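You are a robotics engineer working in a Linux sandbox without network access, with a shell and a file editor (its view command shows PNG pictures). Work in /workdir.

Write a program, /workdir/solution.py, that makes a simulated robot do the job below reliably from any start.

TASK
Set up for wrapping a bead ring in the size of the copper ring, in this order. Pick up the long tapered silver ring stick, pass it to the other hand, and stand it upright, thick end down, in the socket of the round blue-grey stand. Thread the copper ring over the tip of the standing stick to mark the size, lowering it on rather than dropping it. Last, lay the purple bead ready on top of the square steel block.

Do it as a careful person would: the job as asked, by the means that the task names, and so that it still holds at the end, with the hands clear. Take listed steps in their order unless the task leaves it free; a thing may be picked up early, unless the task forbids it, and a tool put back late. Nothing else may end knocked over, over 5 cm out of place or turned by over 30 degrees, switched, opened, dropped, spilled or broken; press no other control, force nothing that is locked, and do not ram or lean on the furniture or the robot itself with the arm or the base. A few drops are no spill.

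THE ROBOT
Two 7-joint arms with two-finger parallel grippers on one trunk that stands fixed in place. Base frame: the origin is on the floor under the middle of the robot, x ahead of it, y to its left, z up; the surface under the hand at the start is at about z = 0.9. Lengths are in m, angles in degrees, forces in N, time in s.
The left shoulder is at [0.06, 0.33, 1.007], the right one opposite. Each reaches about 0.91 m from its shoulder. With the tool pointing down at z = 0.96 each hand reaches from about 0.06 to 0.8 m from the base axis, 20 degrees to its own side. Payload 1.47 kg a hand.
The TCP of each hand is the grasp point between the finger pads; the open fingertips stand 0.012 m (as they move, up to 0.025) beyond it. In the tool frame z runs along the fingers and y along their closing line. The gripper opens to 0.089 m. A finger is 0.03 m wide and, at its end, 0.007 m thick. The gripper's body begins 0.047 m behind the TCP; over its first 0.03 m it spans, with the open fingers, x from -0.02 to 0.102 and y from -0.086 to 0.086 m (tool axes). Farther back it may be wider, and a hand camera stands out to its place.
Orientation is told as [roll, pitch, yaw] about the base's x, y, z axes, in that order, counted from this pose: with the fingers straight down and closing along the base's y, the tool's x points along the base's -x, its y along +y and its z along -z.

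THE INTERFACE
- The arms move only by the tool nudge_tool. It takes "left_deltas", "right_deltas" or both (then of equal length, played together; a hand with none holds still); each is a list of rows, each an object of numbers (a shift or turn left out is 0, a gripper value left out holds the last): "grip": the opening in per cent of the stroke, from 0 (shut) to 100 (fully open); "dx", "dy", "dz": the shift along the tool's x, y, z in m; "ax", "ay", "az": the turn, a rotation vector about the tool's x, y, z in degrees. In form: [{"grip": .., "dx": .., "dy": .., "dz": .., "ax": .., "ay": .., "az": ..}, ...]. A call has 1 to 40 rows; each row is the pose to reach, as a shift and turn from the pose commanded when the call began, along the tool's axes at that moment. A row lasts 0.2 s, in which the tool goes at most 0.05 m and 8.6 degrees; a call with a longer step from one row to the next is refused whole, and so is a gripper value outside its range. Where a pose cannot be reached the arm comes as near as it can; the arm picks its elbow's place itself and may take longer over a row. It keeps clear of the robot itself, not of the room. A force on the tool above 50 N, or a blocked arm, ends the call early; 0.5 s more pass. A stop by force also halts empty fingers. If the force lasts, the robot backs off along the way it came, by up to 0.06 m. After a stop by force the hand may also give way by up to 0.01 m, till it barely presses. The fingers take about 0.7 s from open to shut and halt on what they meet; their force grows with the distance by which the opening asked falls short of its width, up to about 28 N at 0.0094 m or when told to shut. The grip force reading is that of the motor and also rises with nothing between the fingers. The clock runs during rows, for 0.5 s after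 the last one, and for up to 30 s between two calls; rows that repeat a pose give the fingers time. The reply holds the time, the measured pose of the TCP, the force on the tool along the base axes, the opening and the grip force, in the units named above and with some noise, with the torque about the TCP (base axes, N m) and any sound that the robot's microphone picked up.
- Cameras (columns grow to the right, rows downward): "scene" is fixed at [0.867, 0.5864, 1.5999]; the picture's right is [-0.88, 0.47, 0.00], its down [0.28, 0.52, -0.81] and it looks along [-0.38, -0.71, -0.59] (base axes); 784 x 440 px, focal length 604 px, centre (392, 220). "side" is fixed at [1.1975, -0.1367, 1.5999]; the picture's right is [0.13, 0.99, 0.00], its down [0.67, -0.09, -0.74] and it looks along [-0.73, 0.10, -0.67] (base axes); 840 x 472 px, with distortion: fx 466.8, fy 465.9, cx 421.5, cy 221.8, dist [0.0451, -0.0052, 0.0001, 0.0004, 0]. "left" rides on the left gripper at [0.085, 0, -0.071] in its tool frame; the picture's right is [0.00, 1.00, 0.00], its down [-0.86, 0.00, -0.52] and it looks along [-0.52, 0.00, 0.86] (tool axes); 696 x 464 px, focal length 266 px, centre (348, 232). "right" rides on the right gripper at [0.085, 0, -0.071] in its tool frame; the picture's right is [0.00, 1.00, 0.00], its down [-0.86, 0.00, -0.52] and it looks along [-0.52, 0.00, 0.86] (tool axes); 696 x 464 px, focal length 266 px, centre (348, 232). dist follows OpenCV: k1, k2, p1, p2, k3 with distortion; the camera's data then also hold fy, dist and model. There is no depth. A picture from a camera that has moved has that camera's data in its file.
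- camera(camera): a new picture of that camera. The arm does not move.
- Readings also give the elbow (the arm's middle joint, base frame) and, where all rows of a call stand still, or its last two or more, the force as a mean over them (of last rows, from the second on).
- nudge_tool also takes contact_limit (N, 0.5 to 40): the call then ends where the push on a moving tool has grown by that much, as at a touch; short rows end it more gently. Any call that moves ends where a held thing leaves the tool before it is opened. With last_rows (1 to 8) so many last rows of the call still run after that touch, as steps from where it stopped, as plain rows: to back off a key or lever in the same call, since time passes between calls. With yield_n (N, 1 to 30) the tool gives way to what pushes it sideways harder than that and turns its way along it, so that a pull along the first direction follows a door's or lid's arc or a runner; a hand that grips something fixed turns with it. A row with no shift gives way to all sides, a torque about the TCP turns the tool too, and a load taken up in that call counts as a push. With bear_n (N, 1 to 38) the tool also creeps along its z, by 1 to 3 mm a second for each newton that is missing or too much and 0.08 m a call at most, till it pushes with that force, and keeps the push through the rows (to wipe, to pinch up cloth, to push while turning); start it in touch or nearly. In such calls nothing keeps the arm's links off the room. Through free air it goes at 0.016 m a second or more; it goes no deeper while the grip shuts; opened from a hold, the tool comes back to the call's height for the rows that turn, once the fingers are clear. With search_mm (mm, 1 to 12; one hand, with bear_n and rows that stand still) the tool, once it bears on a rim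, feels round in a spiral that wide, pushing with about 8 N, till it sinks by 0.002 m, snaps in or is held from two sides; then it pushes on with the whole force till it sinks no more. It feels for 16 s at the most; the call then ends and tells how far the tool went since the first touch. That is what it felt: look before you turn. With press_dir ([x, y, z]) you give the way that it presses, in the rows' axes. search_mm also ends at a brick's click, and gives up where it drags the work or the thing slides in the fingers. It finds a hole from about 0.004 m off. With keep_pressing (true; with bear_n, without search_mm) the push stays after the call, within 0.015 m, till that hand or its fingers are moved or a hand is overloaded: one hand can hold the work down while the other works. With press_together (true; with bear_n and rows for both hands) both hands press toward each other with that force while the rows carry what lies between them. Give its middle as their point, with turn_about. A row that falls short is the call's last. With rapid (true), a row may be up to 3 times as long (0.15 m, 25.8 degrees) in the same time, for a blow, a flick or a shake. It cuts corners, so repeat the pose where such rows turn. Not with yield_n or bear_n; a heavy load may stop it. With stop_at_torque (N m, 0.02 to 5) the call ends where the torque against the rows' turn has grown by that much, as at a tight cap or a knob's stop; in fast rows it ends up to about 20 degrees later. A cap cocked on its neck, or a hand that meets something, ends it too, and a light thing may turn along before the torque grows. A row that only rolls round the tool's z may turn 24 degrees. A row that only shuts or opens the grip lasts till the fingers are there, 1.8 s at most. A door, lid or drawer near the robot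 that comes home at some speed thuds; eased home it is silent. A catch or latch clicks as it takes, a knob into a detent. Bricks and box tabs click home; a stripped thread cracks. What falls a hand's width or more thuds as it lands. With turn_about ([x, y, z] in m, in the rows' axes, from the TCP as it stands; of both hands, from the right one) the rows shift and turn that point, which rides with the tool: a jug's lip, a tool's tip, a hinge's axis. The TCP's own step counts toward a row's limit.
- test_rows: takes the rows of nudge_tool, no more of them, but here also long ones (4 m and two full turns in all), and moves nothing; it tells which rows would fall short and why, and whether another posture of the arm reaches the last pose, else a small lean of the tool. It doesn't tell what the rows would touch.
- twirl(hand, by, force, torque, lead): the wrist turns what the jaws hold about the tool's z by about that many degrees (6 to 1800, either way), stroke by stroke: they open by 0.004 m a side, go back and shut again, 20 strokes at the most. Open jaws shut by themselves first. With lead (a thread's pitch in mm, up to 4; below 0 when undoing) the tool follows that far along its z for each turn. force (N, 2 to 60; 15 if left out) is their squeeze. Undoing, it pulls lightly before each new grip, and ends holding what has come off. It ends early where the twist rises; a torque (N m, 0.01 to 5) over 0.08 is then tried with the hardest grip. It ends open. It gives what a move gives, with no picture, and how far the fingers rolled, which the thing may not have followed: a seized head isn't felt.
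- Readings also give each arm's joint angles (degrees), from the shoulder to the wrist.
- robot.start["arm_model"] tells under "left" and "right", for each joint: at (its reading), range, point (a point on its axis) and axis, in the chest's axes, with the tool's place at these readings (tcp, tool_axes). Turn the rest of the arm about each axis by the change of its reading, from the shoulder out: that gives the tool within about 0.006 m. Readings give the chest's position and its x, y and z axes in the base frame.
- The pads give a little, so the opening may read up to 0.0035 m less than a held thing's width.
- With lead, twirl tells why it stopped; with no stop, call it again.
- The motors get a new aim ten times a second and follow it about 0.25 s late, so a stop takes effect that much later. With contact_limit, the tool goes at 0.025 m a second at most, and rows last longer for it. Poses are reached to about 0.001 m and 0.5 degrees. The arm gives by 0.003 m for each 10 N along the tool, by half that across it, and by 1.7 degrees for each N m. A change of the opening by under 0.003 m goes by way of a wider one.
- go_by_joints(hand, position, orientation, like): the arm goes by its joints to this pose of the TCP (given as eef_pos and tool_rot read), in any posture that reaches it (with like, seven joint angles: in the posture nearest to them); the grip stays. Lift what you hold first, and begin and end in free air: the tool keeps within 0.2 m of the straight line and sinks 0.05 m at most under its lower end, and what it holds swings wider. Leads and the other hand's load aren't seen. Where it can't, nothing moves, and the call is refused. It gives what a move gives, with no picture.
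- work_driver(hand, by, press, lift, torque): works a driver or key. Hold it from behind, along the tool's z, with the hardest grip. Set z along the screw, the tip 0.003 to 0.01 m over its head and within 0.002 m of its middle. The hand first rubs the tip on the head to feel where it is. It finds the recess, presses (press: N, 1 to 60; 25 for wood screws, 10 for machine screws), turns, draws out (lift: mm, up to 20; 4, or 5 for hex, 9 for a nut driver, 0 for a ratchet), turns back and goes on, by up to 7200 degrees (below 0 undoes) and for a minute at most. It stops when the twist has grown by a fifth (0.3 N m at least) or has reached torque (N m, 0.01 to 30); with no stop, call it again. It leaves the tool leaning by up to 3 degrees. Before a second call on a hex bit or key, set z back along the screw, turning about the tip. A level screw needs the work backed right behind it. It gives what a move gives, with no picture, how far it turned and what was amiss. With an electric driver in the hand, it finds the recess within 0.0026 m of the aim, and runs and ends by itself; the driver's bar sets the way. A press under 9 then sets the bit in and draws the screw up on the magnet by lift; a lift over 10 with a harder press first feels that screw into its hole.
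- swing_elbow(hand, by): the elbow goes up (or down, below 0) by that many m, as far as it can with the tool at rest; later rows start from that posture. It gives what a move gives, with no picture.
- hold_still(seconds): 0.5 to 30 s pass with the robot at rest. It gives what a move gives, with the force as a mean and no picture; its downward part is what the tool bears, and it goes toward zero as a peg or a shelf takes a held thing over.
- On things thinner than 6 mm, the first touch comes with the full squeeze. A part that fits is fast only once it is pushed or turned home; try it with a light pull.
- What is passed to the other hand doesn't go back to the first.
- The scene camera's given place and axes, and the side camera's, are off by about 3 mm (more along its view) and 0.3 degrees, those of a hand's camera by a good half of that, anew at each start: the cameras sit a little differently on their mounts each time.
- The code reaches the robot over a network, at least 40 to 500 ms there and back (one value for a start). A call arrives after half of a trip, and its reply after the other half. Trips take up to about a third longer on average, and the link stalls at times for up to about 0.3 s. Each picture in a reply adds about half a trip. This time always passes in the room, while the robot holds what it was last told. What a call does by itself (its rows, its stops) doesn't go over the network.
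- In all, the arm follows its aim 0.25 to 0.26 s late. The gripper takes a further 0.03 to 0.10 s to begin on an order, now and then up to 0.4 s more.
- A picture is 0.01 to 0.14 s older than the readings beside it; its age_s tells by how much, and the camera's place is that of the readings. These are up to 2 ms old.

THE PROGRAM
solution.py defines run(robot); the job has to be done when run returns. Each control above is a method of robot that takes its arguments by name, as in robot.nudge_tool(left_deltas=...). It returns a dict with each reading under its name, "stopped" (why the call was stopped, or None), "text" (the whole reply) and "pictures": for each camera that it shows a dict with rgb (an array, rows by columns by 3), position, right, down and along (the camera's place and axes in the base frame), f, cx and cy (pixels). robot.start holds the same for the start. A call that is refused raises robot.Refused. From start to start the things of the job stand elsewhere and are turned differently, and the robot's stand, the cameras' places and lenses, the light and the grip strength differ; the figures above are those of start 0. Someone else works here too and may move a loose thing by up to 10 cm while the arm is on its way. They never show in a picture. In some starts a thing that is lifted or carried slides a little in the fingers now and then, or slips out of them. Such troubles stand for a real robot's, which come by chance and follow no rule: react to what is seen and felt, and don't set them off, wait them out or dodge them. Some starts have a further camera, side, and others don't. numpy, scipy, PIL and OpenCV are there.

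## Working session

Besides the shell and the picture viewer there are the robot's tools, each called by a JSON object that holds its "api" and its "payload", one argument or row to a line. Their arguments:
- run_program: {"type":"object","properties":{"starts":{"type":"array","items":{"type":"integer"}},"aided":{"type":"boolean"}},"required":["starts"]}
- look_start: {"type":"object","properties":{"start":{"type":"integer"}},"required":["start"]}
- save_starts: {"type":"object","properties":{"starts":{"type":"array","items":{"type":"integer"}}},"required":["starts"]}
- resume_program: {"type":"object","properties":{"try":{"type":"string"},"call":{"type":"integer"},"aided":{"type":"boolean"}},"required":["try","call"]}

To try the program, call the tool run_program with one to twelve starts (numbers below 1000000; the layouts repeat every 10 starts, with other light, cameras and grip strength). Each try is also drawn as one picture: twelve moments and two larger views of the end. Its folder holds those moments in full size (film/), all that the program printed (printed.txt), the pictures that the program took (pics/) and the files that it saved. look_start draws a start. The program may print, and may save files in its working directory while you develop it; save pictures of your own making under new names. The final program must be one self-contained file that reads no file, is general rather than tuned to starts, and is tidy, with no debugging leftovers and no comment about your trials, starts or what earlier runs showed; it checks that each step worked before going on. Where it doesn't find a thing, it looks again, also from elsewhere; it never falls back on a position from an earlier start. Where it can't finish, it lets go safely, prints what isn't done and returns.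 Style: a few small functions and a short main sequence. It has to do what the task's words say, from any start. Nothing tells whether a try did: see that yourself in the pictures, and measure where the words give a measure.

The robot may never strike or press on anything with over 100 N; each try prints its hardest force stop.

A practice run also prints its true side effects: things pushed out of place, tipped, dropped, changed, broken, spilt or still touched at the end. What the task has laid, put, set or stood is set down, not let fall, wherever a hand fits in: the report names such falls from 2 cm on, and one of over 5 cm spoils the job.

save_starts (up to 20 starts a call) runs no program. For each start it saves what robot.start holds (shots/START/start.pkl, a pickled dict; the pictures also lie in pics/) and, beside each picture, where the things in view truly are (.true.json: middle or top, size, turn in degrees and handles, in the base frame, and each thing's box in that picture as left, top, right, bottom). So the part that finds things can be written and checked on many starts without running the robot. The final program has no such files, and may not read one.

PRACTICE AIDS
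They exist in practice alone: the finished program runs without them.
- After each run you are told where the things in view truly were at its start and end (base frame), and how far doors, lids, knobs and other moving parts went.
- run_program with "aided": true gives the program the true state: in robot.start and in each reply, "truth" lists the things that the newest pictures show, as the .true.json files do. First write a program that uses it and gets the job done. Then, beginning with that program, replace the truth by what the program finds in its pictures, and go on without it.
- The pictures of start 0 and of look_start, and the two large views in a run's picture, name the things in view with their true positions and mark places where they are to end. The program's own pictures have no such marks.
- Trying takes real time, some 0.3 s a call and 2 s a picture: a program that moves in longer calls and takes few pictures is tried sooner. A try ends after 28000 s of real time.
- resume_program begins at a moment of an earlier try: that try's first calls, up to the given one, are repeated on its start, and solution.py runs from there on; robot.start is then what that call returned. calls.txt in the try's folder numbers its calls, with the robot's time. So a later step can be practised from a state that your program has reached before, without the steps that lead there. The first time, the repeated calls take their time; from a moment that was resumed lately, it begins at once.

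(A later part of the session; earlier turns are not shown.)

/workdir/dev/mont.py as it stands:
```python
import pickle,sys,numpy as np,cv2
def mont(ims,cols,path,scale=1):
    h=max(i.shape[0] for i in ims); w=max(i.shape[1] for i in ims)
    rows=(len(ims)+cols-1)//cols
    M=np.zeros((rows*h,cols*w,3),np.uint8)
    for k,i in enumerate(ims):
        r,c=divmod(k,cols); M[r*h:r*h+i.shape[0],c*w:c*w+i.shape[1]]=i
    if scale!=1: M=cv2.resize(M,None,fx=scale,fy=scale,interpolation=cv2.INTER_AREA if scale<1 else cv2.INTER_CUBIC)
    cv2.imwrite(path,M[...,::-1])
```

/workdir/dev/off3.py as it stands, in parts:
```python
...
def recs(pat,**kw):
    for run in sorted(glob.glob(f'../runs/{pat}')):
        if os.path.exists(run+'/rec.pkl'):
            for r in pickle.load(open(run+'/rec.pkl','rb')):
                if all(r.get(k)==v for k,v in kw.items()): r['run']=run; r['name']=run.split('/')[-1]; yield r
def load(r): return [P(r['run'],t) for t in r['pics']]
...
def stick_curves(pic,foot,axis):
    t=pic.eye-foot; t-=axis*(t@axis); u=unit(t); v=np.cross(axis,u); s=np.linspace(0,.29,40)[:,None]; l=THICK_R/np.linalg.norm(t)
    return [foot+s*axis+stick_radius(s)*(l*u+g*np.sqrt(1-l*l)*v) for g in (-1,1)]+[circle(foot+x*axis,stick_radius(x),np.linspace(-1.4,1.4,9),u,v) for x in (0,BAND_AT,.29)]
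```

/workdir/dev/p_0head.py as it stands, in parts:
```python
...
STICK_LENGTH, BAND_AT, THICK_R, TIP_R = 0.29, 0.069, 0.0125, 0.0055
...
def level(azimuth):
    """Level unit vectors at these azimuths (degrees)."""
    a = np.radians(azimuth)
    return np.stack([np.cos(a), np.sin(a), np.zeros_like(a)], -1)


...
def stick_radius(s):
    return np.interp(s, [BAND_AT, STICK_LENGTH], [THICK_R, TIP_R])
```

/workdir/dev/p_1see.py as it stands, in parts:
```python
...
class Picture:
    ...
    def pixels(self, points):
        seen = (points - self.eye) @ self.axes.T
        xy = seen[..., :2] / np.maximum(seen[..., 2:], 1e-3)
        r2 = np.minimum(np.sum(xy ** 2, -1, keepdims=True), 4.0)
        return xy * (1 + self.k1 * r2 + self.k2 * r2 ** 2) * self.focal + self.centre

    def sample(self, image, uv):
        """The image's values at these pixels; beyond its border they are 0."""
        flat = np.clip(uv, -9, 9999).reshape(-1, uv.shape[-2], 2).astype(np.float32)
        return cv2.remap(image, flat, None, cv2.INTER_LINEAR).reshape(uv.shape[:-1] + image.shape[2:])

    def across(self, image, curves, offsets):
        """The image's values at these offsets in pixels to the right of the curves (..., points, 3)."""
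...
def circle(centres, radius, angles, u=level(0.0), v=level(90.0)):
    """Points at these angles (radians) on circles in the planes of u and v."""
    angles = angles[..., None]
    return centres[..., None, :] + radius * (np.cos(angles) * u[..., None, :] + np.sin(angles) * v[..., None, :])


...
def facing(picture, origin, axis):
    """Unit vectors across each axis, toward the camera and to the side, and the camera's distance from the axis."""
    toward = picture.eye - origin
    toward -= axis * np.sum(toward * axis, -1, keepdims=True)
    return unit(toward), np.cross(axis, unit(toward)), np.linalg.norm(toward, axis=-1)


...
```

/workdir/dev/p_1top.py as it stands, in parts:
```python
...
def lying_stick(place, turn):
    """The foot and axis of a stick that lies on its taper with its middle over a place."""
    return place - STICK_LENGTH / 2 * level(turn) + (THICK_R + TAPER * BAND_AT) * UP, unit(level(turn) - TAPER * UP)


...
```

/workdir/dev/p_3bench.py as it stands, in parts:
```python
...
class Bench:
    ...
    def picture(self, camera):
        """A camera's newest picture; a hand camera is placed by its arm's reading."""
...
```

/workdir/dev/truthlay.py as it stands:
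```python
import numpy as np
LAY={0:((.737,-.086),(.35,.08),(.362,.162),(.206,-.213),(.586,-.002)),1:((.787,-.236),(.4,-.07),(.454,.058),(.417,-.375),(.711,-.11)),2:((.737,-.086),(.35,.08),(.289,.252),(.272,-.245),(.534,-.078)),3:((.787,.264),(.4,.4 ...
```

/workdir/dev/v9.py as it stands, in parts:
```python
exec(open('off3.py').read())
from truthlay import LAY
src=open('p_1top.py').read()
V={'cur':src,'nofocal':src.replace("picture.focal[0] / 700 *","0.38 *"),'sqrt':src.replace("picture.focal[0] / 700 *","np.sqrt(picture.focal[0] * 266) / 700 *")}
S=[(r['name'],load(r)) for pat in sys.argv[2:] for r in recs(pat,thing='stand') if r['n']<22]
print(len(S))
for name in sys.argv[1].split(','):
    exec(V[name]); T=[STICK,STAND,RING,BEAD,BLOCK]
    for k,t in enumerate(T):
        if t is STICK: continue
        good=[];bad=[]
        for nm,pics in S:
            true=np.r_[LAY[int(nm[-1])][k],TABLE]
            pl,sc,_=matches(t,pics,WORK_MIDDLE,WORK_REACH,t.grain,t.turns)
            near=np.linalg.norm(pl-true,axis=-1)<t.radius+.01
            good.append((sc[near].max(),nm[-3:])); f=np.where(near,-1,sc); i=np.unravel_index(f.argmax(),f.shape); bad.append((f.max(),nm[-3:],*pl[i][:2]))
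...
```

{"api": "run_program", "payload": {
  "starts": [50,51,52,53,54,56,57,58],
  "aided": true
}}

```text
start 50: the program ran to its end; ended at 475 s after 188 calls; force stops 0; side effects: none; picture: runs/021_start50/film.png
truly, at the start (base frame, m): ring stick middle [0.737, -0.086, 0.91], turned 90.0 degrees; ring stick stand socket top [0.35, 0.08, 0.912], turned -90.0 degrees; copper ring middle [0.362, 0.162, 0.903], turned -112.0 degrees; amethyst bead middle [0.206, -0.213, 0.903], turned -151.0 degrees; steel bench block top [0.586, -0.002, 0.919], turned 5.0 degrees; ring stick stand middle [0.35, 0.08, 0.93], turned -90.0 degrees; jade bead middle [0.42, -0.17, 0.903], turned -90.0 degrees; steel bench block middle [0.586, -0.002, 0.909], turned 13.0 degrees
truly, at the end (base frame, m): ring stick middle [0.351, 0.08, 1.057], turned -82.0 degrees; ring stick stand socket top [0.351, 0.08, 0.912], turned -90.0 degrees; copper ring middle [0.351, 0.08, 1.068], turned -97.0 degrees; amethyst bead middle [0.586, -0.004, 0.922], turned -158.0 degrees; steel bench block top [0.586, -0.002, 0.919], turned 5.0 degrees
truly, parts that move: green ring box lid turns from 0 (shut) to 95 (open) degrees: -0 at the start, -0 to -0 on the way, -0 at the end; wire nippers handle turns from 20 (shut) to 0 (open) degrees: 20 at the start, 20 to 20 on the way, 20 at the end; chain-nose pliers handle turns from 34 (shut) to 0 (open) degrees: 34 at the start, 34 to 34 on the way, 34 at the end; rings drawer slides from 0 (shut) to 340 (open) mm: 0 at the start, 0 to 0 on the way, 0 at the end
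["['stale']", '59:the stand is no longer where it was', '67:the right arm has no room or reach', '135:the left arm has no room or reach']

start 51: the program ran to its end; ended at 440 s after 163 calls; force stops 0; side effects: none; picture: runs/021_start51/film.png
truly, at the start (base frame, m): ring stick middle [0.787, -0.236, 0.91], turned 90.0 degrees; ring stick stand socket top [0.4, -0.07, 0.912], turned -90.0 degrees; copper ring middle [0.454, 0.058, 0.903], turned 124.0 degrees; amethyst bead middle [0.417, -0.375, 0.903], turned -10.0 degrees; steel bench block top [0.711, -0.11, 0.919], turned -77.0 degrees; ring stick stand middle [0.4, -0.07, 0.93], turned -90.0 degrees; jade bead middle [0.47, -0.32, 0.903], turned -90.0 degrees
truly, at the end (base frame, m): ring stick middle [0.4, -0.07, 1.057], turned -68.0 degrees; ring stick stand socket top [0.4, -0.07, 0.912], turned -90.0 degrees; copper ring middle [0.4, -0.07, 1.068], turned 155.0 degrees; amethyst bead middle [0.71, -0.112, 0.922], turned 57.0 degrees; steel bench block top [0.711, -0.11, 0.919], turned -77.0 degrees
truly, parts that move: green ring box lid turns from 0 (shut) to 95 (open) degrees: -0 at the start, -0 to -0 on the way, -0 at the end; wire nippers handle turns from 20 (shut) to 0 (open) degrees: 20 at the start, 20 to 20 on the way, 20 at the end; chain-nose pliers handle turns from 34 (shut) to 0 (open) degrees: 34 at the start, 34 to 34 on the way, 34 at the end
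["['taker:1', 'bead:2']", '113:the purple bead slipped out of the fingers']

start 52: the program ran to its end; ended at 281 s after 124 calls; force stops 0; side effects: none; picture: runs/021_start52/film.png
truly, at the start (base frame, m): ring stick middle [0.737, -0.086, 0.91], turned 90.0 degrees; ring stick stand socket top [0.35, 0.08, 0.912], turned -90.0 degrees; copper ring middle [0.289, 0.252, 0.903], turned 166.0 degrees; amethyst bead middle [0.272, -0.245, 0.903], turned 155.0 degrees; steel bench block top [0.534, -0.078, 0.919], turned -40.0 degrees; jade bead middle [0.42, -0.17, 0.903], turned -90.0 degrees; ring stick stand middle [0.35, 0.08, 0.93], turned -90.0 degrees; steel bench block middle [0.534, -0.078, 0.909], turned -32.0 degrees
truly, at the end (base frame, m): ring stick middle [0.575, -0.301, 0.91], turned 91.0 degrees; ring stick stand socket top [0.35, 0.08, 0.912], turned -90.0 degrees; copper ring middle [0.289, 0.252, 0.903], turned 166.0 degrees; amethyst bead middle [0.272, -0.245, 0.903], turned 155.0 degrees; steel bench block top [0.534, -0.078, 0.919], turned -40.0 degrees
truly, parts that move: green ring box lid turns from 0 (shut) to 95 (open) degrees: -0 at the start, -0 to -0 on the way, -0 at the end; wire nippers handle turns from 20 (shut) to 0 (open) degrees: 20 at the start, 20 to 20 on the way, 20 at the end; chain-nose pliers handle turns from 34 (shut) to 0 (open) degrees: 34 at the start, 34 to 34 on the way, 34 at the end
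["['fall', 'taker:1']", '45:the second hand bumped into the stick', '56:the left arm has no room or reach', '59:the left arm has no room or reach', '63:the left arm has no room or reach', '69:the left arm has no room or reach', '80:the left arm has no room or reach', '86:the left arm has no room or reach', '98:the left arm has no room or reach', '104:the left arm has no room or reach', '116:the left arm has no room or reach']

start 53: the program ran to its end; ended at 422 s after 179 calls; force stops 0; side effects: ring stick was dropped, not set down; picture: runs/021_start53/film.png
truly, at the start (base frame, m): ring stick middle [0.787, 0.264, 0.91], turned 90.0 degrees; ring stick stand socket top [0.4, 0.43, 0.912], turned -90.0 degrees; copper ring middle [0.477, 0.375, 0.903], turned 62.0 degrees; amethyst bead middle [0.439, 0.223, 0.903], turned 49.0 degrees; steel bench block top [0.612, 0.072, 0.919], turned -132.0 degrees; ring stick stand middle [0.4, 0.43, 0.93], turned -90.0 degrees; jade bead middle [0.47, 0.18, 0.903], turned -90.0 degrees; steel bench block middle [0.612, 0.072, 0.909], turned -124.0 degrees
truly, at the end (base frame, m): ring stick middle [0.72, -0.04, 0.91], turned 116.0 degrees; ring stick stand socket top [0.4, 0.43, 0.912], turned -90.0 degrees; copper ring middle [0.477, 0.375, 0.903], turned 62.0 degrees; amethyst bead middle [0.439, 0.223, 0.903], turned 49.0 degrees; steel bench block top [0.612, 0.072, 0.919], turned -132.0 degrees; ring stick stand middle [0.4, 0.43, 0.93], turned -90.0 degrees
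truly, parts that move: chain-nose pliers handle turns from 34 (shut) to 0 (open) degrees: 34 at the start, 34 to 34 on the way, 34 at the end; wire nippers handle turns from 20 (shut) to 0 (open) degrees: 20 at the start, 20 to 20 on the way, 20 at the end
["['fall', 'taker:1', 'bead:2']", '50:the ring stick slipped out of the fingers', '85:the ring stick does not stay in one place', '121:the ring stick does not stay in one place', '158:the ring stick does not stay in one place', '180:the left arm has no room or reach']

start 54: the program ran to its end; ended at 784 s after 352 calls; force stops 0; side effects: copper ring was dropped, not set down; picture: runs/021_start54/film.png
truly, at the start (base frame, m): ring stick middle [0.787, -0.136, 0.91], turned 90.0 degrees; ring stick stand socket top [0.4, 0.03, 0.912], turned -90.0 degrees; copper ring middle [0.29, 0.192, 0.903], turned 49.0 degrees; amethyst bead middle [0.486, 0.036, 0.903], turned -116.0 degrees; steel bench block top [0.52, -0.04, 0.919], turned 98.0 degrees; ring stick stand middle [0.4, 0.03, 0.93], turned -90.0 degrees; jade bead middle [0.47, -0.22, 0.903], turned -90.0 degrees; steel bench block middle [0.52, -0.04, 0.909], turned 106.0 degrees
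truly, at the end (base frame, m): ring stick middle [0.401, 0.03, 1.057], turned 171.0 degrees; ring stick stand socket top [0.4, 0.03, 0.912], turned -90.0 degrees; amethyst bead middle [0.486, 0.036, 0.903], turned -116.0 degrees; steel bench block top [0.52, -0.04, 0.919], turned 98.0 degrees
truly, parts that move: green ring box lid turns from 0 (shut) to 95 (open) degrees: -0 at the start, -0 to -0 on the way, -0 at the end; wire nippers handle turns from 20 (shut) to 0 (open) degrees: 20 at the start, 20 to 20 on the way, 20 at the end; chain-nose pliers handle turns from 34 (shut) to 0 (open) degrees: 34 at the start, 34 to 34 on the way, 34 at the end
["['giver:2', 'ring:2']", '37:the ring stick slipped out of the fingers', '121:the copper ring slipped out of the fingers', '177:the copper ring is nowhere to be seen', '234:the copper ring is nowhere to be seen', '290:the copper ring is nowhere to be seen', '344:the copper ring is nowhere to be seen']

start 56: the program ran to its end; ended at 260 s after 120 calls; force stops 0; side effects: none; picture: runs/021_start56/film.png
truly, at the start (base frame, m): ring stick middle [0.737, -0.086, 0.91], turned 90.0 degrees; ring stick stand socket top [0.35, 0.08, 0.912], turned -90.0 degrees; copper ring middle [0.4, 0.234, 0.903], turned -14.0 degrees; amethyst bead middle [0.263, 0.05, 0.903], turned 36.0 degrees; steel bench block top [0.496, -0.239, 0.919], turned -51.0 degrees; ring stick stand middle [0.35, 0.08, 0.93], turned -90.0 degrees; jade bead middle [0.42, -0.17, 0.903], turned -90.0 degrees; steel bench block middle [0.496, -0.239, 0.909], turned -43.0 degrees
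truly, at the end (base frame, m): ring stick middle [0.429, -0.022, 0.91], turned 135.0 degrees; ring stick stand socket top [0.35, 0.08, 0.912], turned -90.0 degrees; copper ring middle [0.4, 0.234, 0.903], turned -14.0 degrees; amethyst bead middle [0.263, 0.05, 0.903], turned 36.0 degrees; steel bench block top [0.496, -0.239, 0.919], turned -51.0 degrees
truly, parts that move: green ring box lid turns from 0 (shut) to 95 (open) degrees: -0 at the start, -0 to -0 on the way, -0 at the end; wire nippers handle turns from 20 (shut) to 0 (open) degrees: 20 at the start, 20 to 20 on the way, 20 at the end; chain-nose pliers handle turns from 34 (shut) to 0 (open) degrees: 34 at the start, 34 to 34 on the way, 34 at the end
["['taker:1']", '42:the second hand bumped into the stick', '51:the left arm has no room or reach', '54:the left arm has no room or reach', '58:the left arm has no room or reach', '64:the left arm has no room or reach', '76:the left arm has no room or reach', '82:the left arm has no room or reach', '94:the left arm has no room or reach', '100:the left arm has no room or reach', '112:the left arm has no room or reach']

start 57: the program ran to its end; ended at 432 s after 192 calls; force stops 0; side effects: none; picture: runs/021_start57/film.png
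truly, at the start (base frame, m): ring stick middle [0.787, -0.236, 0.91], turned 90.0 degrees; ring stick stand socket top [0.4, -0.07, 0.912], turned -90.0 degrees; copper ring middle [0.259, -0.099, 0.903], turned 152.0 degrees; amethyst bead middle [0.369, -0.165, 0.903], turned 146.0 degrees; steel bench block top [0.581, -0.174, 0.919], turned -163.0 degrees; ring stick stand middle [0.4, -0.07, 0.93], turned -90.0 degrees; jade bead middle [0.47, -0.32, 0.903], turned -90.0 degrees; steel bench block middle [0.581, -0.174, 0.909], turned -155.0 degrees
truly, at the end (base frame, m): ring stick middle [0.4, -0.069, 1.057], turned -157.0 degrees; ring stick stand socket top [0.4, -0.069, 0.912], turned -89.0 degrees; copper ring middle [0.4, -0.069, 1.066], turned 105.0 degrees; amethyst bead middle [0.585, -0.179, 0.922], turned 42.0 degrees; steel bench block top [0.581, -0.174, 0.919], turned -163.0 degrees
truly, parts that move: green ring box lid turns from 0 (shut) to 95 (open) degrees: -0 at the start, -0 to -0 on the way, -0 at the end; wire nippers handle turns from 20 (shut) to 0 (open) degrees: 20 at the start, 20 to 20 on the way, 20 at the end; chain-nose pliers handle turns from 34 (shut) to 0 (open) degrees: 34 at the start, 34 to 34 on the way, 34 at the end
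["['fall', 'taker:1', 'bead:1']", '50:the ring stick slipped out of the fingers', '144:the purple bead slipped out of the fingers']

start 58: the program ran to its end; ended at 464 s after 188 calls; force stops 0; side effects: none; picture: runs/021_start58/film.png
truly, at the start (base frame, m): ring stick middle [0.737, -0.086, 0.91], turned 90.0 degrees; ring stick stand socket top [0.35, 0.08, 0.912], turned -90.0 degrees; copper ring middle [0.378, 0.192, 0.903], turned 155.0 degrees; amethyst bead middle [0.212, -0.161, 0.903], turned 116.0 degrees; steel bench block top [0.493, -0.223, 0.919], turned -33.0 degrees; jade bead middle [0.42, -0.17, 0.903], turned -90.0 degrees; ring stick stand middle [0.35, 0.08, 0.93], turned -90.0 degrees; steel bench block middle [0.493, -0.223, 0.909], turned -25.0 degrees
truly, at the end (base frame, m): ring stick middle [0.348, 0.082, 1.057], turned 7.0 degrees; ring stick stand socket top [0.348, 0.083, 0.912], turned -90.0 degrees; copper ring middle [0.348, 0.082, 1.067], turned -148.0 degrees; amethyst bead middle [0.486, -0.215, 0.922], turned -128.0 degrees; steel bench block top [0.493, -0.223, 0.919], turned -33.0 degrees
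truly, parts that move: green ring box lid turns from 0 (shut) to 95 (open) degrees: -0 at the start, -0 to -0 on the way, -0 at the end; wire nippers handle turns from 20 (shut) to 0 (open) degrees: 20 at the start, 20 to 20 on the way, 20 at the end; chain-nose pliers handle turns from 34 (shut) to 0 (open) degrees: 34 at the start, 34 to 34 on the way, 34 at the end
["['ring:1', 'bead:2']", '79:the copper ring slipped out of the fingers', '146:the purple bead slipped out of the fingers']
```

```bash
cd /workdir; dev/lg '021_*52' 25 62 f | cut -c1-230; echo; dev/lg '021_*56' 25 52 | cut -c1-230
```

```text
 25 camera right
MATCH ring stick q 0.86 [ 0.738 -0.086 0.9 ] 180.0 1
SLIDE [ 0.751 -0.086 0.9 ]
 plan right go hover cost 0.7 1.0s
 26 go_by r t64.4 [0.7576, -0.0859, 0.9895] [-0.1, 20.0, 180.0] F [-0.1, 0.7, 1.3] w 0.0551 q [ 30 44 -17 59 6 60 18]
 27 camera right
MATCH ring stick q 0.80 [ 0.726 -0.086 0.9 ] 180.0 1
SLIDE [ 0.756 -0.086 0.9 ]
 plan right go hover cost 0.6 0.9s
 28 go_by r t69.7 [0.7628, -0.0865, 0.9882] [-0.1, 20.1, 179.9] F [-0.2, 0.0, -0.1] w 0.0551 q [ 30 45 -17 56 6 61 18]
 29 nudge r t73.0 [0.7617, -0.0864, 0.9364] [0.0, 20.1, 179.9] F [0.22, 0.11, -0.03] w 0.0551 q [ 31 45 -16 64 6 53 18]
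 30 nudge r t76.0 [0.7631, -0.0844, 0.9257] [0.0, 20.1, 179.9] F [0.0, -0.9, 1.5] w 0.0551 q [ 31 46 -16 64 6 52 19] stopped in row 11 (right hand): TOUCH
 31 nudge r t78.0 [0.7634, -0.0847, 0.9289] [0.0, 20.4, 179.9] F [-1.12, -0.46, 3.32] w 0.0225 q [ 31 46 -16 65 6 52 19]
 32 nudge r t79.9 [0.7642, -0.0852, 0.9861] [0.0, 20.2, 179.9] F [-0.13, 0.24, -2.3] w 0.0225 q [ 30 45 -16 56 5 61 18]
 33 nudge l t82.4 [0.1998, 0.6199, 1.2497] [-0.1, -0.1, -119.9] F [-0.07, 0.04, 0.07] w 0.055 q [ 19 -37 -42 86 -28 121 28]
 plan right go pass_stick cost 0.5 1.1s
 34 go_by r t85.9 [0.669, 0.0872, 1.0824] [-48.3, -17.3, 140.4] F [0.1, 0.3, -3.4] w 0.0225 q [ 37 26 -11 82 54 40 44]
 35 go_by r t88.5 [0.5704, 0.1041, 1.1161] [-0.7, -71.4, 60.8] F [-0.3, 0.3, -3.1] w 0.0225 q [ 43 7 -4 107 103 21 70]
 plan left go pass_stick cost 2.0 1.3s
 36 go_by l t93.6 [0.397, 0.6626, 1.2422] [-36.7, 12.6, 171.1] F [0.4, 0.0, -0.2] w 0.055 q [ 21 -33 -38 107 -49 75 -18]
 37 go_by l t95.6 [0.5636, 0.4765, 1.2035] [-57.1, -34.1, 97.8] F [-0.3, 0.6, 0.7] w 0.055 q [ 26 -30 -34 128 -72 30 -64]
 38 go_by l t97.5 [0.473, 0.1732, 1.0564] [0.5, -59.9, -30.5] F [0.2, -0.1, 0.5] w 0.055 q [ 32 -28 -30 149 -97 -14 -108]
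 39 go_by l t98.7 [0.5066, 0.1625, 1.0663] [0.2, -59.9, -30.2] F [0.0, 0.2, -0.6] w 0.055 q [ 34 -21 -31 142 -95 -16 -108]
 40 camera left
 41 camera right
FIT pass_stick.held stick_score q 1.43 origin [0.5789 0.1174 0.998 ] d [-1.2 -2.7 18.6] axis [0.006 0.031 0.999] was [-0.003 0.002 1. ] mid [0.5798 0.1219 1.1429] ([0.58, 0.121, 1.143], -35.0, 2)
 42 nudge r t105.9 [0.5697, 0.1004, 1.0982] [2.1, -73.2, 57.8] F [-0.02, -0.03, -2.31] w 0.0225 q [ 42 8 -4 109 112 23 61]
 43 nudge l t107.4 [0.5057, 0.1596, 1.0667] [0.2, -60.0, -30.3] F [-0.01, -0.23, 0.19] w 0.055 q [ 34 -21 -31 142 -94 -16 -108]
 44 nudge l t111.4 [0.5666, 0.1247, 1.0673] [0.3, -60.0, -30.3] F [0.4, 0.5, -1.3] w 0.055 q [ 37 -7 -30 132 -80 -18 -116] stopped in row 5 (left hand): TOUCH
 45 nudge l t113.4 [0.5049, 0.1594, 1.0688] [0.1, -60.0, -30.2] F [-0.24, 0.01, -0.16] w 0.055 q [ 32 -21 -29 142 -96 -16 -106]
SETBACK the second hand bumped into the stick
Setback: the second hand bumped into the stick.
 plan left go park cost 0.6 0.7s
 46 go_by l t117.1 [0.5184, 0.2173, 1.0326] [3.5, -55.9, -29.3] F [-0.4, 0.1, 0.2] w 0.055 q [ 24 -17 -30 143 -97 -19 -110]
 47 go_by l t119.0 [0.5822, 0.5143, 1.1965] [-11.4, -62.8, 46.0] F [-0.2, 0.3, 0.1] w 0.055 q [ 22 -23 -34 124 -72 27 -106]
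 48 go_by l t121.1 [0.3979, 0.6823, 1.2444] [-20.3, -35.3, 102.9] F [0.6, -0.3, -0.4] w 0.055 q [ 18 -29 -38 105 -49 73 -100]
 49 go_by l t123.0 [0.2001, 0.6198, 1.2507] [-0.1, -0.1, 119.9] F [0.6, -0.4, -1.2] w 0.055 q [ 14 -35 -42 86 -26 119 -95]
 plan right go park cost 0.4 0.7s
 50 go_by r t125.4 [0.6154, -0.1175, 1.1321] [-25.4, -73.8, 91.6] F [-0.3, 0.6, -2.6] w 0.0225 q [ 23 0 -18 116 89 58 61]
 51 go_by r t127.1 [0.4953, -0.3189, 1.1173] [0.4, -72.9, 74.3] F [-1.0, -0.5, -2.3] w 0.0225 q [ 6 -7 -35 122 65 92 62]
 52 camera scene
 53 camera side
 plan left <lambda> watch cost 0.4 0.3s
 plan left go watch cost 0.4 0.3s
 54 go_by l t131.5 [0.4522, 0.4896, 1.2573] [-11.7, 5.4, 148.4] F [0.3, 0.8, 0.1] w 0.055 q [ 18 -14 -30 84 -12 96 -45]
 55 go_by l t133.5 [0.6235, 0.2602, 1.1846] [-0.1, 19.8, 180.0] F [0.2, -0.9, 0.4] w 0.055 q [ 24 5 -17 82 -1 74 8]
 56 camera left
 plan left <lambda> watch cost inf 0.3s
 plan left go watch cost inf 0.3s
SETBACK the left arm has no room or reach
 plan left <lambda> watch cost 0.4 0.9s
 plan left go watch cost 0.4 1.0s
 57 go_by l t138.9 [0.4395, 0.2408, 1.2226] [4.1, 17.9, 179.8] F [0.6, 0.2, 0.2] w 0.055 q [ 26 -27 -8 105 -5 83 17]
 58 go_by l t140.6 [0.2747, 0.2596, 1.1837] [0.2, 20.0, 179.9] F [-0.5, 0.4, -0.9] w 0.055 q [ 27 -58 0 129 -9 91 26]
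 59 camera left
 plan left <lambda> watch cost inf 0.3s
 plan left go watch cost inf 0.3s
SETBACK the left arm has no room or reach
MATCH stand q 0.91 [0.35 0.08 0.9 ] -1.0 4
 plan left go park cost 0.4 0.9s
 60 go_by l t144.6 [0.2893, 0.4431, 1.2404] [4.8, 10.9, -153.0] F [0.1, 0.5, 0.4] w 0.055 q [ 23 -48 -21 107 -18 106 26]
 61 go_by l t146.0 [0.2001, 0.6203, 1.2499] [0.3, -0.1, -119.9] F [0.0, -0.4, -0.2] w 0.055 q [ 21 -38 -43 85 -29 121 29]
 62 nudge l t147.4 [0.2004, 0.6199, 1.25] [0.1, 0.0, -120.1] F [0.01, -0.05, -0.02] w 0.055 q [ 21 -38 -42 85 -29 121 29]
 plan right go pass_stick cost 0.2 1.4s

MATCH ring stick q 0.80 [ 0.726 -0.087 0.9 ] 180.0 1
SLIDE [ 0.767 -0.087 0.9 ]
 28 nudge r t68.7 [0.7717, -0.0869, 0.9375] [0.1, 20.0, 180.0] F [-0.18, 0.3, -0.2] w 0.055
 29 nudge r t71.5 [0.7752, -0.0876, 0.9259] [0.1, 20.0, 180.0] F [0.5, -0.8, 1.5] w 0.055 stopped in row 10 (right hand): TOUCH
 30 nudge r t73.3 [0.7754, -0.087, 0.929] [-0.1, 20.4, 179.9] F [0.69, 0.43, 2.54] w 0.0236
 31 nudge r t75.3 [0.7739, -0.0865, 0.9834] [0.0, 20.1, 180.0] F [-0.06, -0.08, -1.95] w 0.0236
 32 nudge l t77.8 [0.1999, 0.62, 1.2499] [-0.1, -0.1, -120.1] F [0.0, -0.05, 0.1] w 0.055
FIT pass_stick.held stick_score q 1.26 origin [0.5794 0.1169 1.0101] d [-1.5 -3.1 30.3] axis [0.008 0.024 1. ] was [-0.003 -0.002 1. ] mid [0.5805 0.1203 1.155 ] ([0.581, 0.121, 1.155], -37.0, 2)
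 39 nudge r t95.6 [0.5693, 0.0996, 1.0863] [1.3, -72.8, 58.9] F [0.17, -0.12, -2.36] w 0.0236
 40 nudge l t96.9 [0.5049, 0.1579, 1.0687] [0.0, -59.8, -29.9] F [-0.2, -0.26, 0.18] w 0.055
 41 nudge l t100.1 [0.5492, 0.1291, 1.0662] [0.1, -59.8, -30.0] F [0.4, -0.6, -2.1] w 0.055 stopped in row 4 (left hand): TOUCH (hand on the other arm)
 42 nudge l t101.8 [0.5041, 0.1578, 1.0682] [-0.1, -60.0, -29.7] F [-0.46, 0.05, 0.08] w 0.055
SETBACK the second hand bumped into the stick
Setback: the second hand bumped into the stick.
SETBACK the left arm has no room or reach
```

```bash
cd /workdir/dev; cat off3.py; python3 - <<'P'
import glob,re
for f in sorted(glob.glob('../runs/019_*/log.txt')+glob.glob('../runs/02[01]_*/log.txt')):
    L=open(f).read()
    out=re.findall(r'MATCH ring stick q ([\d.]+) \[\s*([\d.]+).*\nSLIDE \[\s*([\d.]+)',L)
    print(f.split('/')[2],' '.join(f"{float(b):.3f}>{float(c):.3f}" for a,b,c in out))
P
```

```text
import pickle,json,glob,time,os,sys
for f in ('p_0head.py','p_1see.py','p_1top.py'): exec(open(f).read())
from mont import mont
np.set_printoptions(precision=4,suppress=True,linewidth=170)
def P(run,tag):
    d,sp=pickle.load(open(f'{run}/{tag}','rb')); p=Picture(d,sp); p.raw=d['rgb']; return p
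def recs(pat,**kw):
    for run in sorted(glob.glob(f'../runs/{pat}')):
        if os.path.exists(run+'/rec.pkl'):
            for r in pickle.load(open(run+'/rec.pkl','rb')):
                if all(r.get(k)==v for k,v in kw.items()): r['run']=run; r['name']=run.split('/')[-1]; yield r
def load(r): return [P(r['run'],t) for t in r['pics']]
def crop(pic,point,half,k,curves=(),cols=((255,0,255),(0,255,0),(0,255,255))):
    u,v=pic.pixels(point).round().astype(int); hw,hh=(half,half) if np.isscalar(half) else half
    M=np.array([[k,0,k*(hw-u)],[0,k,k*(hh-v)]],float); im=cv2.warpAffine(pic.raw,M,(2*hw*k,2*hh*k),flags=cv2.INTER_CUBIC)
    for cs,col in zip(curves,cols):
        for c in cs:
            for x,y in pic.pixels(c)*k+M[:,2]:
                if abs(x)<5000 and abs(y)<5000: cv2.circle(im,(int(round(x)),int(round(y))),1,col,-1)
    return im
def ring_curves(c,a):
    u=unit(np.cross(a,[1,0,0.])); v=np.cross(a,u); return [circle(c+s*.003*a,RING_R,np.linspace(0,6.28,30),u,v) for s in (-1,1)]
def stick_curves(pic,foot,axis):
    t=pic.eye-foot; t-=axis*(t@axis); u=unit(t); v=np.cross(axis,u); s=np.linspace(0,.29,40)[:,None]; l=THICK_R/np.linalg.norm(t)
    return [foot+s*axis+stick_radius(s)*(l*u+g*np.sqrt(1-l*l)*v) for g in (-1,1)]+[circle(foot+x*axis,stick_radius(x),np.linspace(-1.4,1.4,9),u,v) for x in (0,BAND_AT,.29)]
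019_start100 0.737>0.670 0.737>0.753 0.724>0.736
019_start101 0.779>0.783 0.789>0.785
019_start102 0.736>0.750 0.725>0.737
019_start103 0.783>0.719 0.788>0.785 0.807>0.787
019_start104 0.782>0.785 0.810>0.787
019_start105 0.732>0.668 0.737>0.746 0.724>0.737
019_start106 0.736>0.668 0.737>0.753 0.725>0.753
019_start107 0.778>0.783 0.783>0.787
019_start108 0.733>0.735 0.743>0.735
019_start109 0.786>0.795 0.777>0.790
020_start40 0.726>0.735 0.736>0.664 0.736>0.735 0.744>0.735
020_start41 0.784>0.787 0.786>0.719 0.787>0.773 0.787>0.785
020_start42 0.730>0.737 0.722>0.669 0.737>0.745 0.724>0.736
020_start43 0.783>0.786 0.743>0.715 0.788>0.786 0.813>0.788
020_start44 0.785>0.787 0.773>0.786 0.787>0.789 0.774>0.788
020_start45 0.725>0.737 0.743>0.735 0.653>0.651 0.576>0.650
020_start46 0.723>0.748 0.724>0.736
020_start47 0.782>0.785 0.812>0.786
020_start48 0.724>0.668 0.737>0.735 0.743>0.735
020_start49 0.778>0.781 0.787>0.785
021_start50 0.724>0.735 0.737>0.753 0.724>0.736
021_start51 0.784>0.787 0.774>0.787
021_start52 0.734>0.670 0.738>0.751 0.726>0.756
021_start53 0.783>0.785 0.787>0.785 0.721>0.719 0.631>0.595 0.713>0.719 0.630>0.595 0.714>0.719 0.721>0.719 0.635>0.595 0.713>0.720 0.630>0.594 0.713>0.720 0.721>0.719 0.633>0.594 0.713>0.720 0.622>0.595 0.714>0.720 0.720>0.775
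021_start54 0.784>0.718 0.786>0.785 0.771>0.786 0.695>0.694 0.701>0.693
021_start56 0.727>0.668 0.738>0.760 0.726>0.767
021_start57 0.783>0.787 0.774>0.787 0.723>0.721 0.720>0.723
021_start58 0.724>0.734 0.739>0.735
```

```bash
cd /workdir/dev; cat > w1.py <<'P'
exec(open('off3.py').read())
R=[r for r in recs('021_*5[26]',kind='match',thing='ring stick')]
ims=[]
for r in R:
    pics=load(r)
    if len(pics)>1: continue
    foot,axis=lying_stick(np.array([.737,-.086,.9]),180.)
    im=pics[0].raw.copy()
    for c in stick_curves(pics[0],foot,axis)[2:]:
        for x,y in pics[0].pixels(c): cv2.circle(im,(int(x),int(y)),1,(255,0,255),-1)
    ims.append(im)
from PIL import Image
Image.fromarray(np.vstack([np.hstack(ims[:2]),np.hstack(ims[2:4])])).save('a.png')
P
python3 w1.py
```

```text
(no output)
```

View /workdir/dev/a.png

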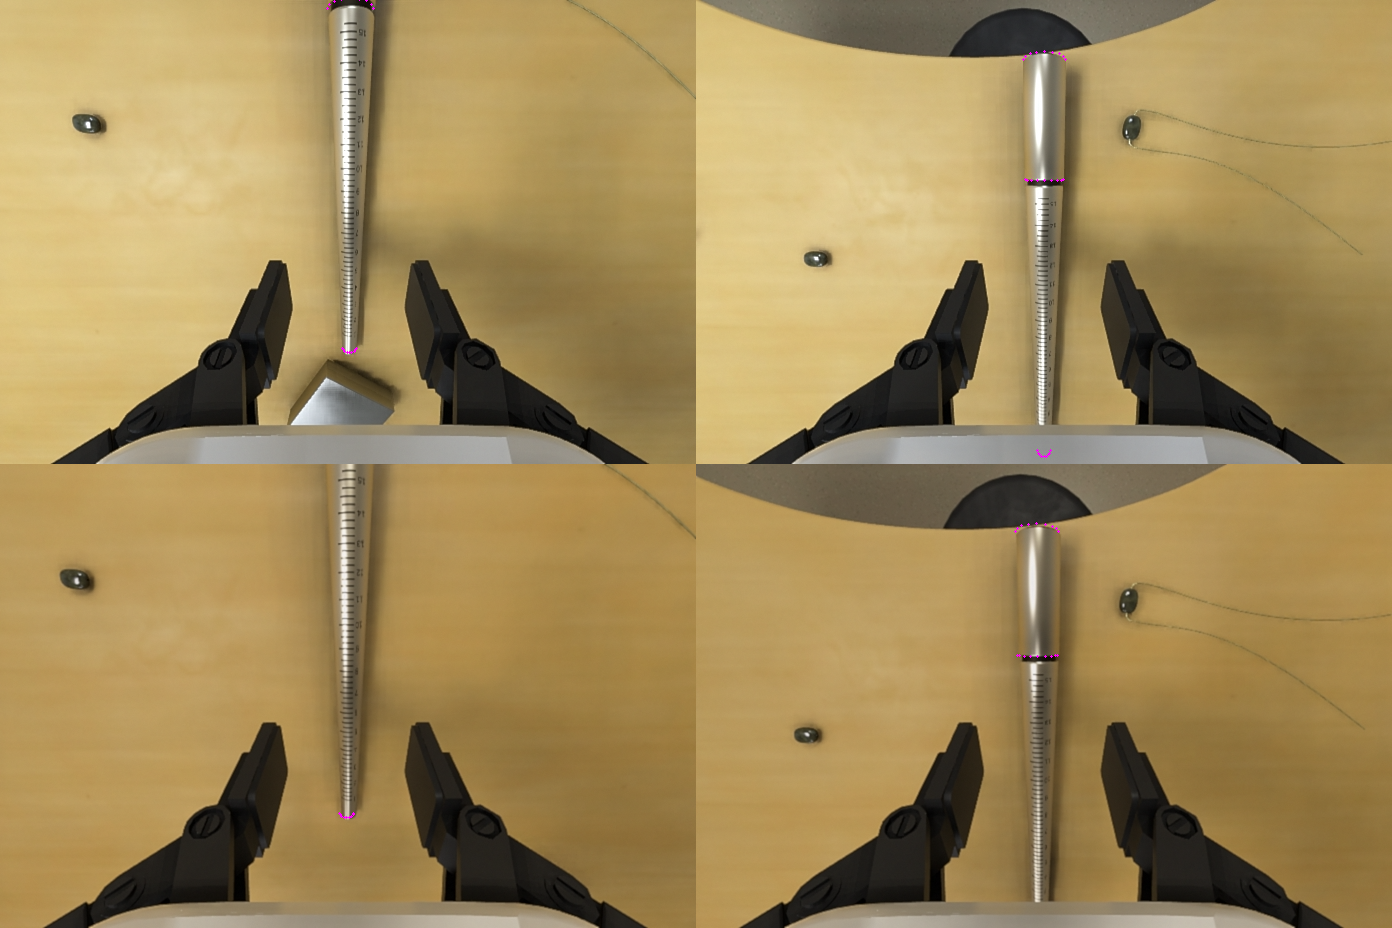

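```bash
cd /workdir/dev; cat > w2.py <<'P'
exec(open('off3.py').read())
import matplotlib; matplotlib.use('Agg'); import matplotlib.pyplot as plt
def parts(picture, foot, axis, reach):
    u, v, distance = facing(picture, foot, axis)
    rim = lambda s, angles: circle(foot + s * axis, stick_radius(s), angles, u, v)
    front = np.linspace(-1.25, 1.25, 12)
    def outline(curves):
        inner, outer, beyond = picture.across(picture.rgb, curves, (-reach, reach, 3 * reach))
        step = lambda a, b: np.linalg.norm((a - b).reshape(len(foot), -1, 4, 3).mean(2), axis=-1)
        edge = step(inner, outer)
        return np.mean((edge - 0.7 * step(outer, beyond)) / (edge + 12), 1)
    s = np.linspace(0.002, STICK_LENGTH - 0.002, 64)[:, None]
    lean = THICK_R / distance[:, None, None]
    middle = foot[:, None] + s * axis[:, None] + stick_radius(s) * lean * u[:, None]
    aside = stick_radius(s) * np.sqrt(1 - np.minimum(lean, 0.9) ** 2) * v[:, None]
    sides = outline(np.stack([middle + aside, (middle - aside)[:, ::-1]], 1))
    below, band, above = (picture.sample(picture.rgb, picture.pixels(rim(BAND_AT + d, front))).mean(-1) for d in (-0.0045, 0, 0.0045))
    dark = np.mean((np.minimum(below, above) - band) / (np.minimum(below, above) + band + 30), 1)
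    return 2 * sides , 0.7 * outline(rim(0.0, front)) , 0.3 * outline(rim(STICK_LENGTH, -front)) , dark
if __name__=='__main__':
  R=[r for r in recs('021_*5[26]',kind='match',thing='ring stick')]
  fig,ax=plt.subplots(2,3,figsize=(15,8))
  for r,a in zip(R,ax.ravel()):
    pics=load(r); q,place,turn=r['out']
    places = place + np.linspace(-0.1, 0.1, 201)[:, None] * level(turn)
    feet, axis = lying_stick(places, turn)
    S=sum(np.array(parts(p,feet,np.tile(axis,(201,1)),1.5)) for p in pics)
    for s,n in zip(S,('sides','foot','tip','dark')): a.plot(places[:,0],s,label=n)
    a.plot(places[:,0],S.sum(0),'k'); a.axvline(.737); a.legend()
  plt.tight_layout(); plt.savefig('a.png',dpi=75)
P
python3 w2.py
```

```text
Traceback (most recent call last):
  File "/workdir/dev/w2.py", line 2, in <module>
    import matplotlib; matplotlib.use('Agg'); import matplotlib.pyplot as plt
    ^^^^^^^^^^^^^^^^^
ModuleNotFoundError: No module named 'matplotlib'
```

View /workdir/dev/a.png

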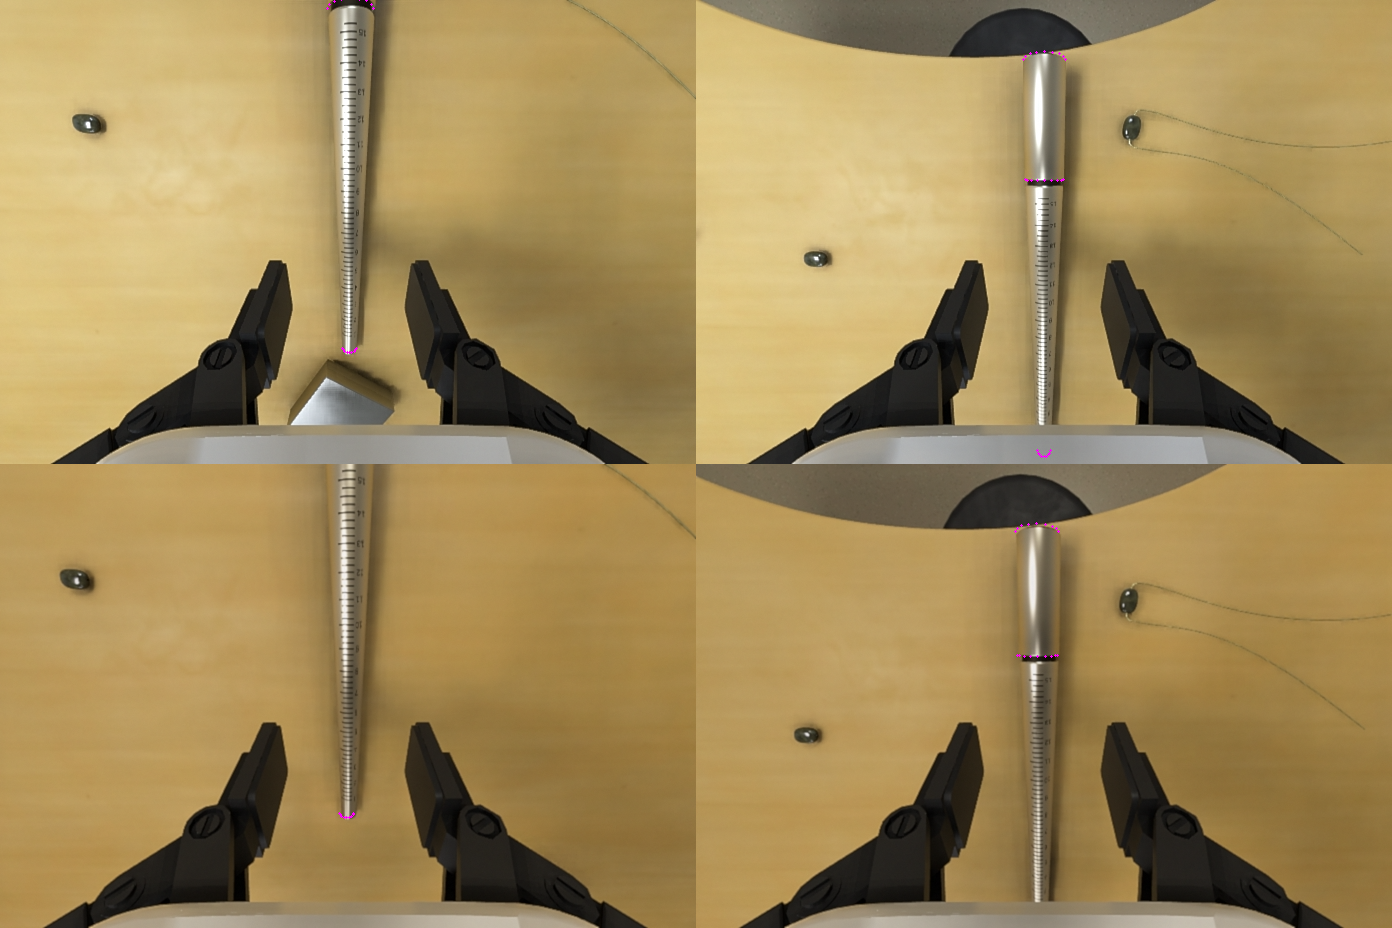

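```bash
cd /workdir/dev; sed -i '/matplotlib/d' w2.py; python3 - <<'P'
s=open('w2.py').read(); s=s[:s.index("if __name__")]
s+='''
from truthlay import LAY
import re
R=[r for pat in ('017_*','019_*','020_*','021_*') for r in recs(pat,kind='match',thing='ring stick') if r['n']<32]
out=[]
for r in R:
    pics=load(r); q,place,turn=r['out']
    tx=[.737,.787,.737,.787,.787,.737,.737,.787,.737,.787][int(r['name'][-1])]
    places = place + np.linspace(-0.1, 0.1, 201)[:, None] * level(turn)
    feet, axis = lying_stick(places, turn)
    S=np.array([np.array(parts(p,feet,np.tile(axis,(201,1)),1.5)) for p in pics])
    out.append((r['name'],r['n'],places[:,0]-tx,S,place[0]-tx))
pickle.dump(out,open('w2.pkl','wb'))
'''
open('w2.py','w').write(s)
P
python3 w2.py; python3 - <<'P'
import pickle,numpy as np
out=pickle.load(open('/workdir/dev/w2.pkl','rb'))
for name,w in dict(all=(1,1,1,1),dark=(0,0,0,1),darkends=(0,.3,.5,1),d2=(.2,.3,.5,1)).items():
    for multi in (1,0):
        e=[round(1e3*x[np.argmax(np.einsum('pks,k->s',S,np.array(w,float)))]) for n,k,x,S,m in out if (len(S)>1)==multi]
        print(name,multi,len(e),'bad',[v for v in e if abs(v)>4])
print([(round(1e3*m),round(S[:,3].sum(0).max(),2),round(1e3*x[S[:,3].sum(0).argmax()])) for n,k,x,S,m in out if len(S)==1])
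print([(round(1e3*m),round(S[:,3].sum(0).max(),2),round(1e3*x[S[:,3].sum(0).argmax()])) for n,k,x,S,m in out if len(S)>1])
P
```

```text
all 1 38 bad [-68, -14, -70, -67, 13, -68, -69, -69, 8, 11, -69, -6, -67, -69, -69]
all 0 57 bad [14, -68, 16, 9, 16, 16, -73, -68, -14, -68, 8, -72, 16, 14, 19, 23, 30]
dark 1 38 bad [-83, 8, -6]
dark 0 57 bad [-15, -28, -42, -41, -28, -28, -15, -15, -14, -42, -41, -14, -42, -14, -28, -28]
darkends 1 38 bad [-68, -69, -70, -70, -69, -69, -69, -58, -69, -6, -74, -69, -69]
darkends 0 57 bad [-92, -88, -85, -88, -89, -97, -82, -83, -88, 74, -73, -98, -85]
d2 1 38 bad [-68, -14, -70, -69, 8, -69, -6, -69, -69]
d2 0 57 bad [16, 9, -14, 15, 16, 14, 13, 18]
[(4, np.float32(0.38), -1), (0, np.float32(0.08), -15), (-11, np.float32(0.38), 0), (0, np.float32(0.37), -1), (0, np.float32(0.37), -1), (21, np.float32(0.37), -1), (3, np.float32(0.41), 0), (0, np.float32(0.05), -28), (4, np.float32(0.38), -1), (23, np.float32(0.39), -2), (1, np.float32(0.41), 0), (24, np.float32(0.4), 0), (0, np.float32(0.04), -42), (25, np.float32(0.39), -1), (0, np.float32(0.06), -41), (-13, np.float32(0.4), -1), (2, np.float32(0.38), -1), (1, np.float32(0.09), -28), (20, np.float32(0.41), 0), (23, np.float32(0.38), -1), (0, np.float32(0.09), -28), (-13, np.float32(0.39), -1), (0, np.float32(0.09), -15), (-12, np.float32(0.42), -1), (-4, np.float32(0.4), 0), (-10, np.float32(0.36), 0), (-1, np.float32(0.42), -1), (-1, np.float32(0.06), -15), (7, np.float32(0.39), -1), (-1, np.float32(0.39), -1), (0, np.float32(0.04), -14), (0, np.float32(0.38), -1), (-15, np.float32(0.42), -1), (0, np.float32(0.06), -42), (-13, np.float32(0.42), -1), (-44, np.float32(0.39), 0), (1, np.float32(0.03), -41), (26, np.float32(0.34), -1), (-14, np.float32(0.4), -2), (6, np.float32(0.37), -1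), (-13, np.float32(0.4), -2), (25, np.float32(0.35), -2), (0, np.float32(0.06), -14), (6, np.float32(0.41), -1), (0, np.float32(0.38), -1), (0, np.float32(0.08), -42), (-13, np.float32(0.43), -1), (-13, np.float32(0.38), -1), (1, np.float32(0.06), -14), (-11, np.float32(0.39), -1), (0, np.float32(0.41), -1), (-1, np.float32(0.06), -28), (-16, np.float32(0.37), -1), (1, np.float32(0.07), -28), (-11, np.float32(0.37), -1), (-13, np.float32(0.39), -2), (2, np.float32(0.42), -2)]
[(-7, np.float32(0.59), -1), (-3, np.float32(0.26), 0), (-1, np.float32(0.02), -83), (-5, np.float32(0.46), -3), (-1, np.float32(0.52), 0), (-5, np.float32(0.9), -2), (-7, np.float32(0.53), -3), (-10, np.float32(0.2), 0), (-12, np.float32(0.79), -2), (-2, np.float32(0.55), -2), (0, np.float32(0.67), -1), (-8, np.float32(0.37), -2), (-1, np.float32(0.52), -2), (-4, np.float32(0.69), 0), (-5, np.float32(0.77), -2), (-5, np.float32(0.72), -2), (-1, np.float32(0.24), -1), (-9, np.float32(0.36), -4), (-4, np.float32(0.31), -2), (-1, np.float32(0.12), 8), (-11, np.float32(0.58), -2), (-3, np.float32(0.54), -1), (-7, np.float32(0.67), 0), (-4, np.float32(0.45), -1), (-2, np.float32(0.66), -1), (-12, np.float32(1.03), -1), (-14, np.float32(0.5), -2), (-5, np.float32(0.21), -1), (-13, np.float32(0.5), -1), (-9, np.float32(0.48), -6), (-13, np.float32(0.18), -1), (-3, np.float32(0.64), 0), (-3, np.float32(0.73), -1), (-4, np.float32(0.81), -3), (-3, np.float32(0.36), -2), (-10, np.float32(0.1), 3), (-4, np.float32(0.28), 0), (-13, np.float32(0.66), -2)]
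```

```bash
cd /workdir; dev/lg '021_*53' 48 90 | cut -c1-200; cd dev;  cat > w1.py <<'P'
exec(open('off3.py').read())
R=[r for r in recs('021_*53',kind='match',thing='ring stick') if r['n']>60]
ims=[]
for r in R:
    pics=load(r)
    if len(pics)>1: continue
    foot,axis=lying_stick(*r['out'][1:])
    im=pics[0].raw.copy()
    for c in stick_curves(pics[0],foot,axis):
        for x,y in pics[0].pixels(c): cv2.circle(im,(int(x),int(y)),1,(255,0,255),-1)
    ims.append(im)
from PIL import Image
Image.fromarray(np.hstack(ims[:2])).save('a.png')
P
python3 w1.py
```

```text
 48 nudge r t115.8 [0.5745, -0.1381, 1.1162] [0.1, -30.2, 30.0] F [-0.1, 0.07, 0.16] w 0.0002
 49 nudge r t117.7 [0.5745, -0.1381, 1.1162] [0.1, -30.2, 30.0] F [-0.09, -0.26, -0.02] w 0.0549
 50 nudge r t117.7 [0.5745, -0.1381, 1.1162] [0.1, -30.2, 30.0] F [-0.09, -0.26, -0.02] w 0.0549
SETBACK the ring stick slipped out of the fingers
Setback: the ring stick slipped out of the fingers.
MATCH stand q 0.85 [0.399 0.431 0.9 ] -1.0 6
MATCH ring stick q 0.85 [ 0.721 -0.037 0.9 ] 34.5 6
SLIDE [ 0.7194 -0.0381 0.9 ]
 70 nudge r t159.0 [0.1995, -0.6199, 1.2497] [0.0, -0.1, 120.0] F [0.0, -0.09, -0.02] w 0.0542
MATCH ring stick q 0.83 [ 0.6314 -0.0991 0.9 ] 213.75 1
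SLIDE [ 0.5948 -0.1236 0.9 ]
MATCH ring stick q 0.89 [ 0.7128 -0.0446 0.9 ] 34.5 1
SLIDE [ 0.7194 -0.04 0.9 ]
MATCH ring stick q 0.83 [ 0.6304 -0.101 0.9 ] 213.75 1
SLIDE [ 0.5946 -0.1249 0.9 ]
MATCH ring stick q 0.89 [ 0.7136 -0.0439 0.9 ] 34.5 1
SLIDE [ 0.7194 -0.04 0.9 ]
SETBACK the ring stick does not stay in one place
Setback: the ring stick does not stay in one place.
```

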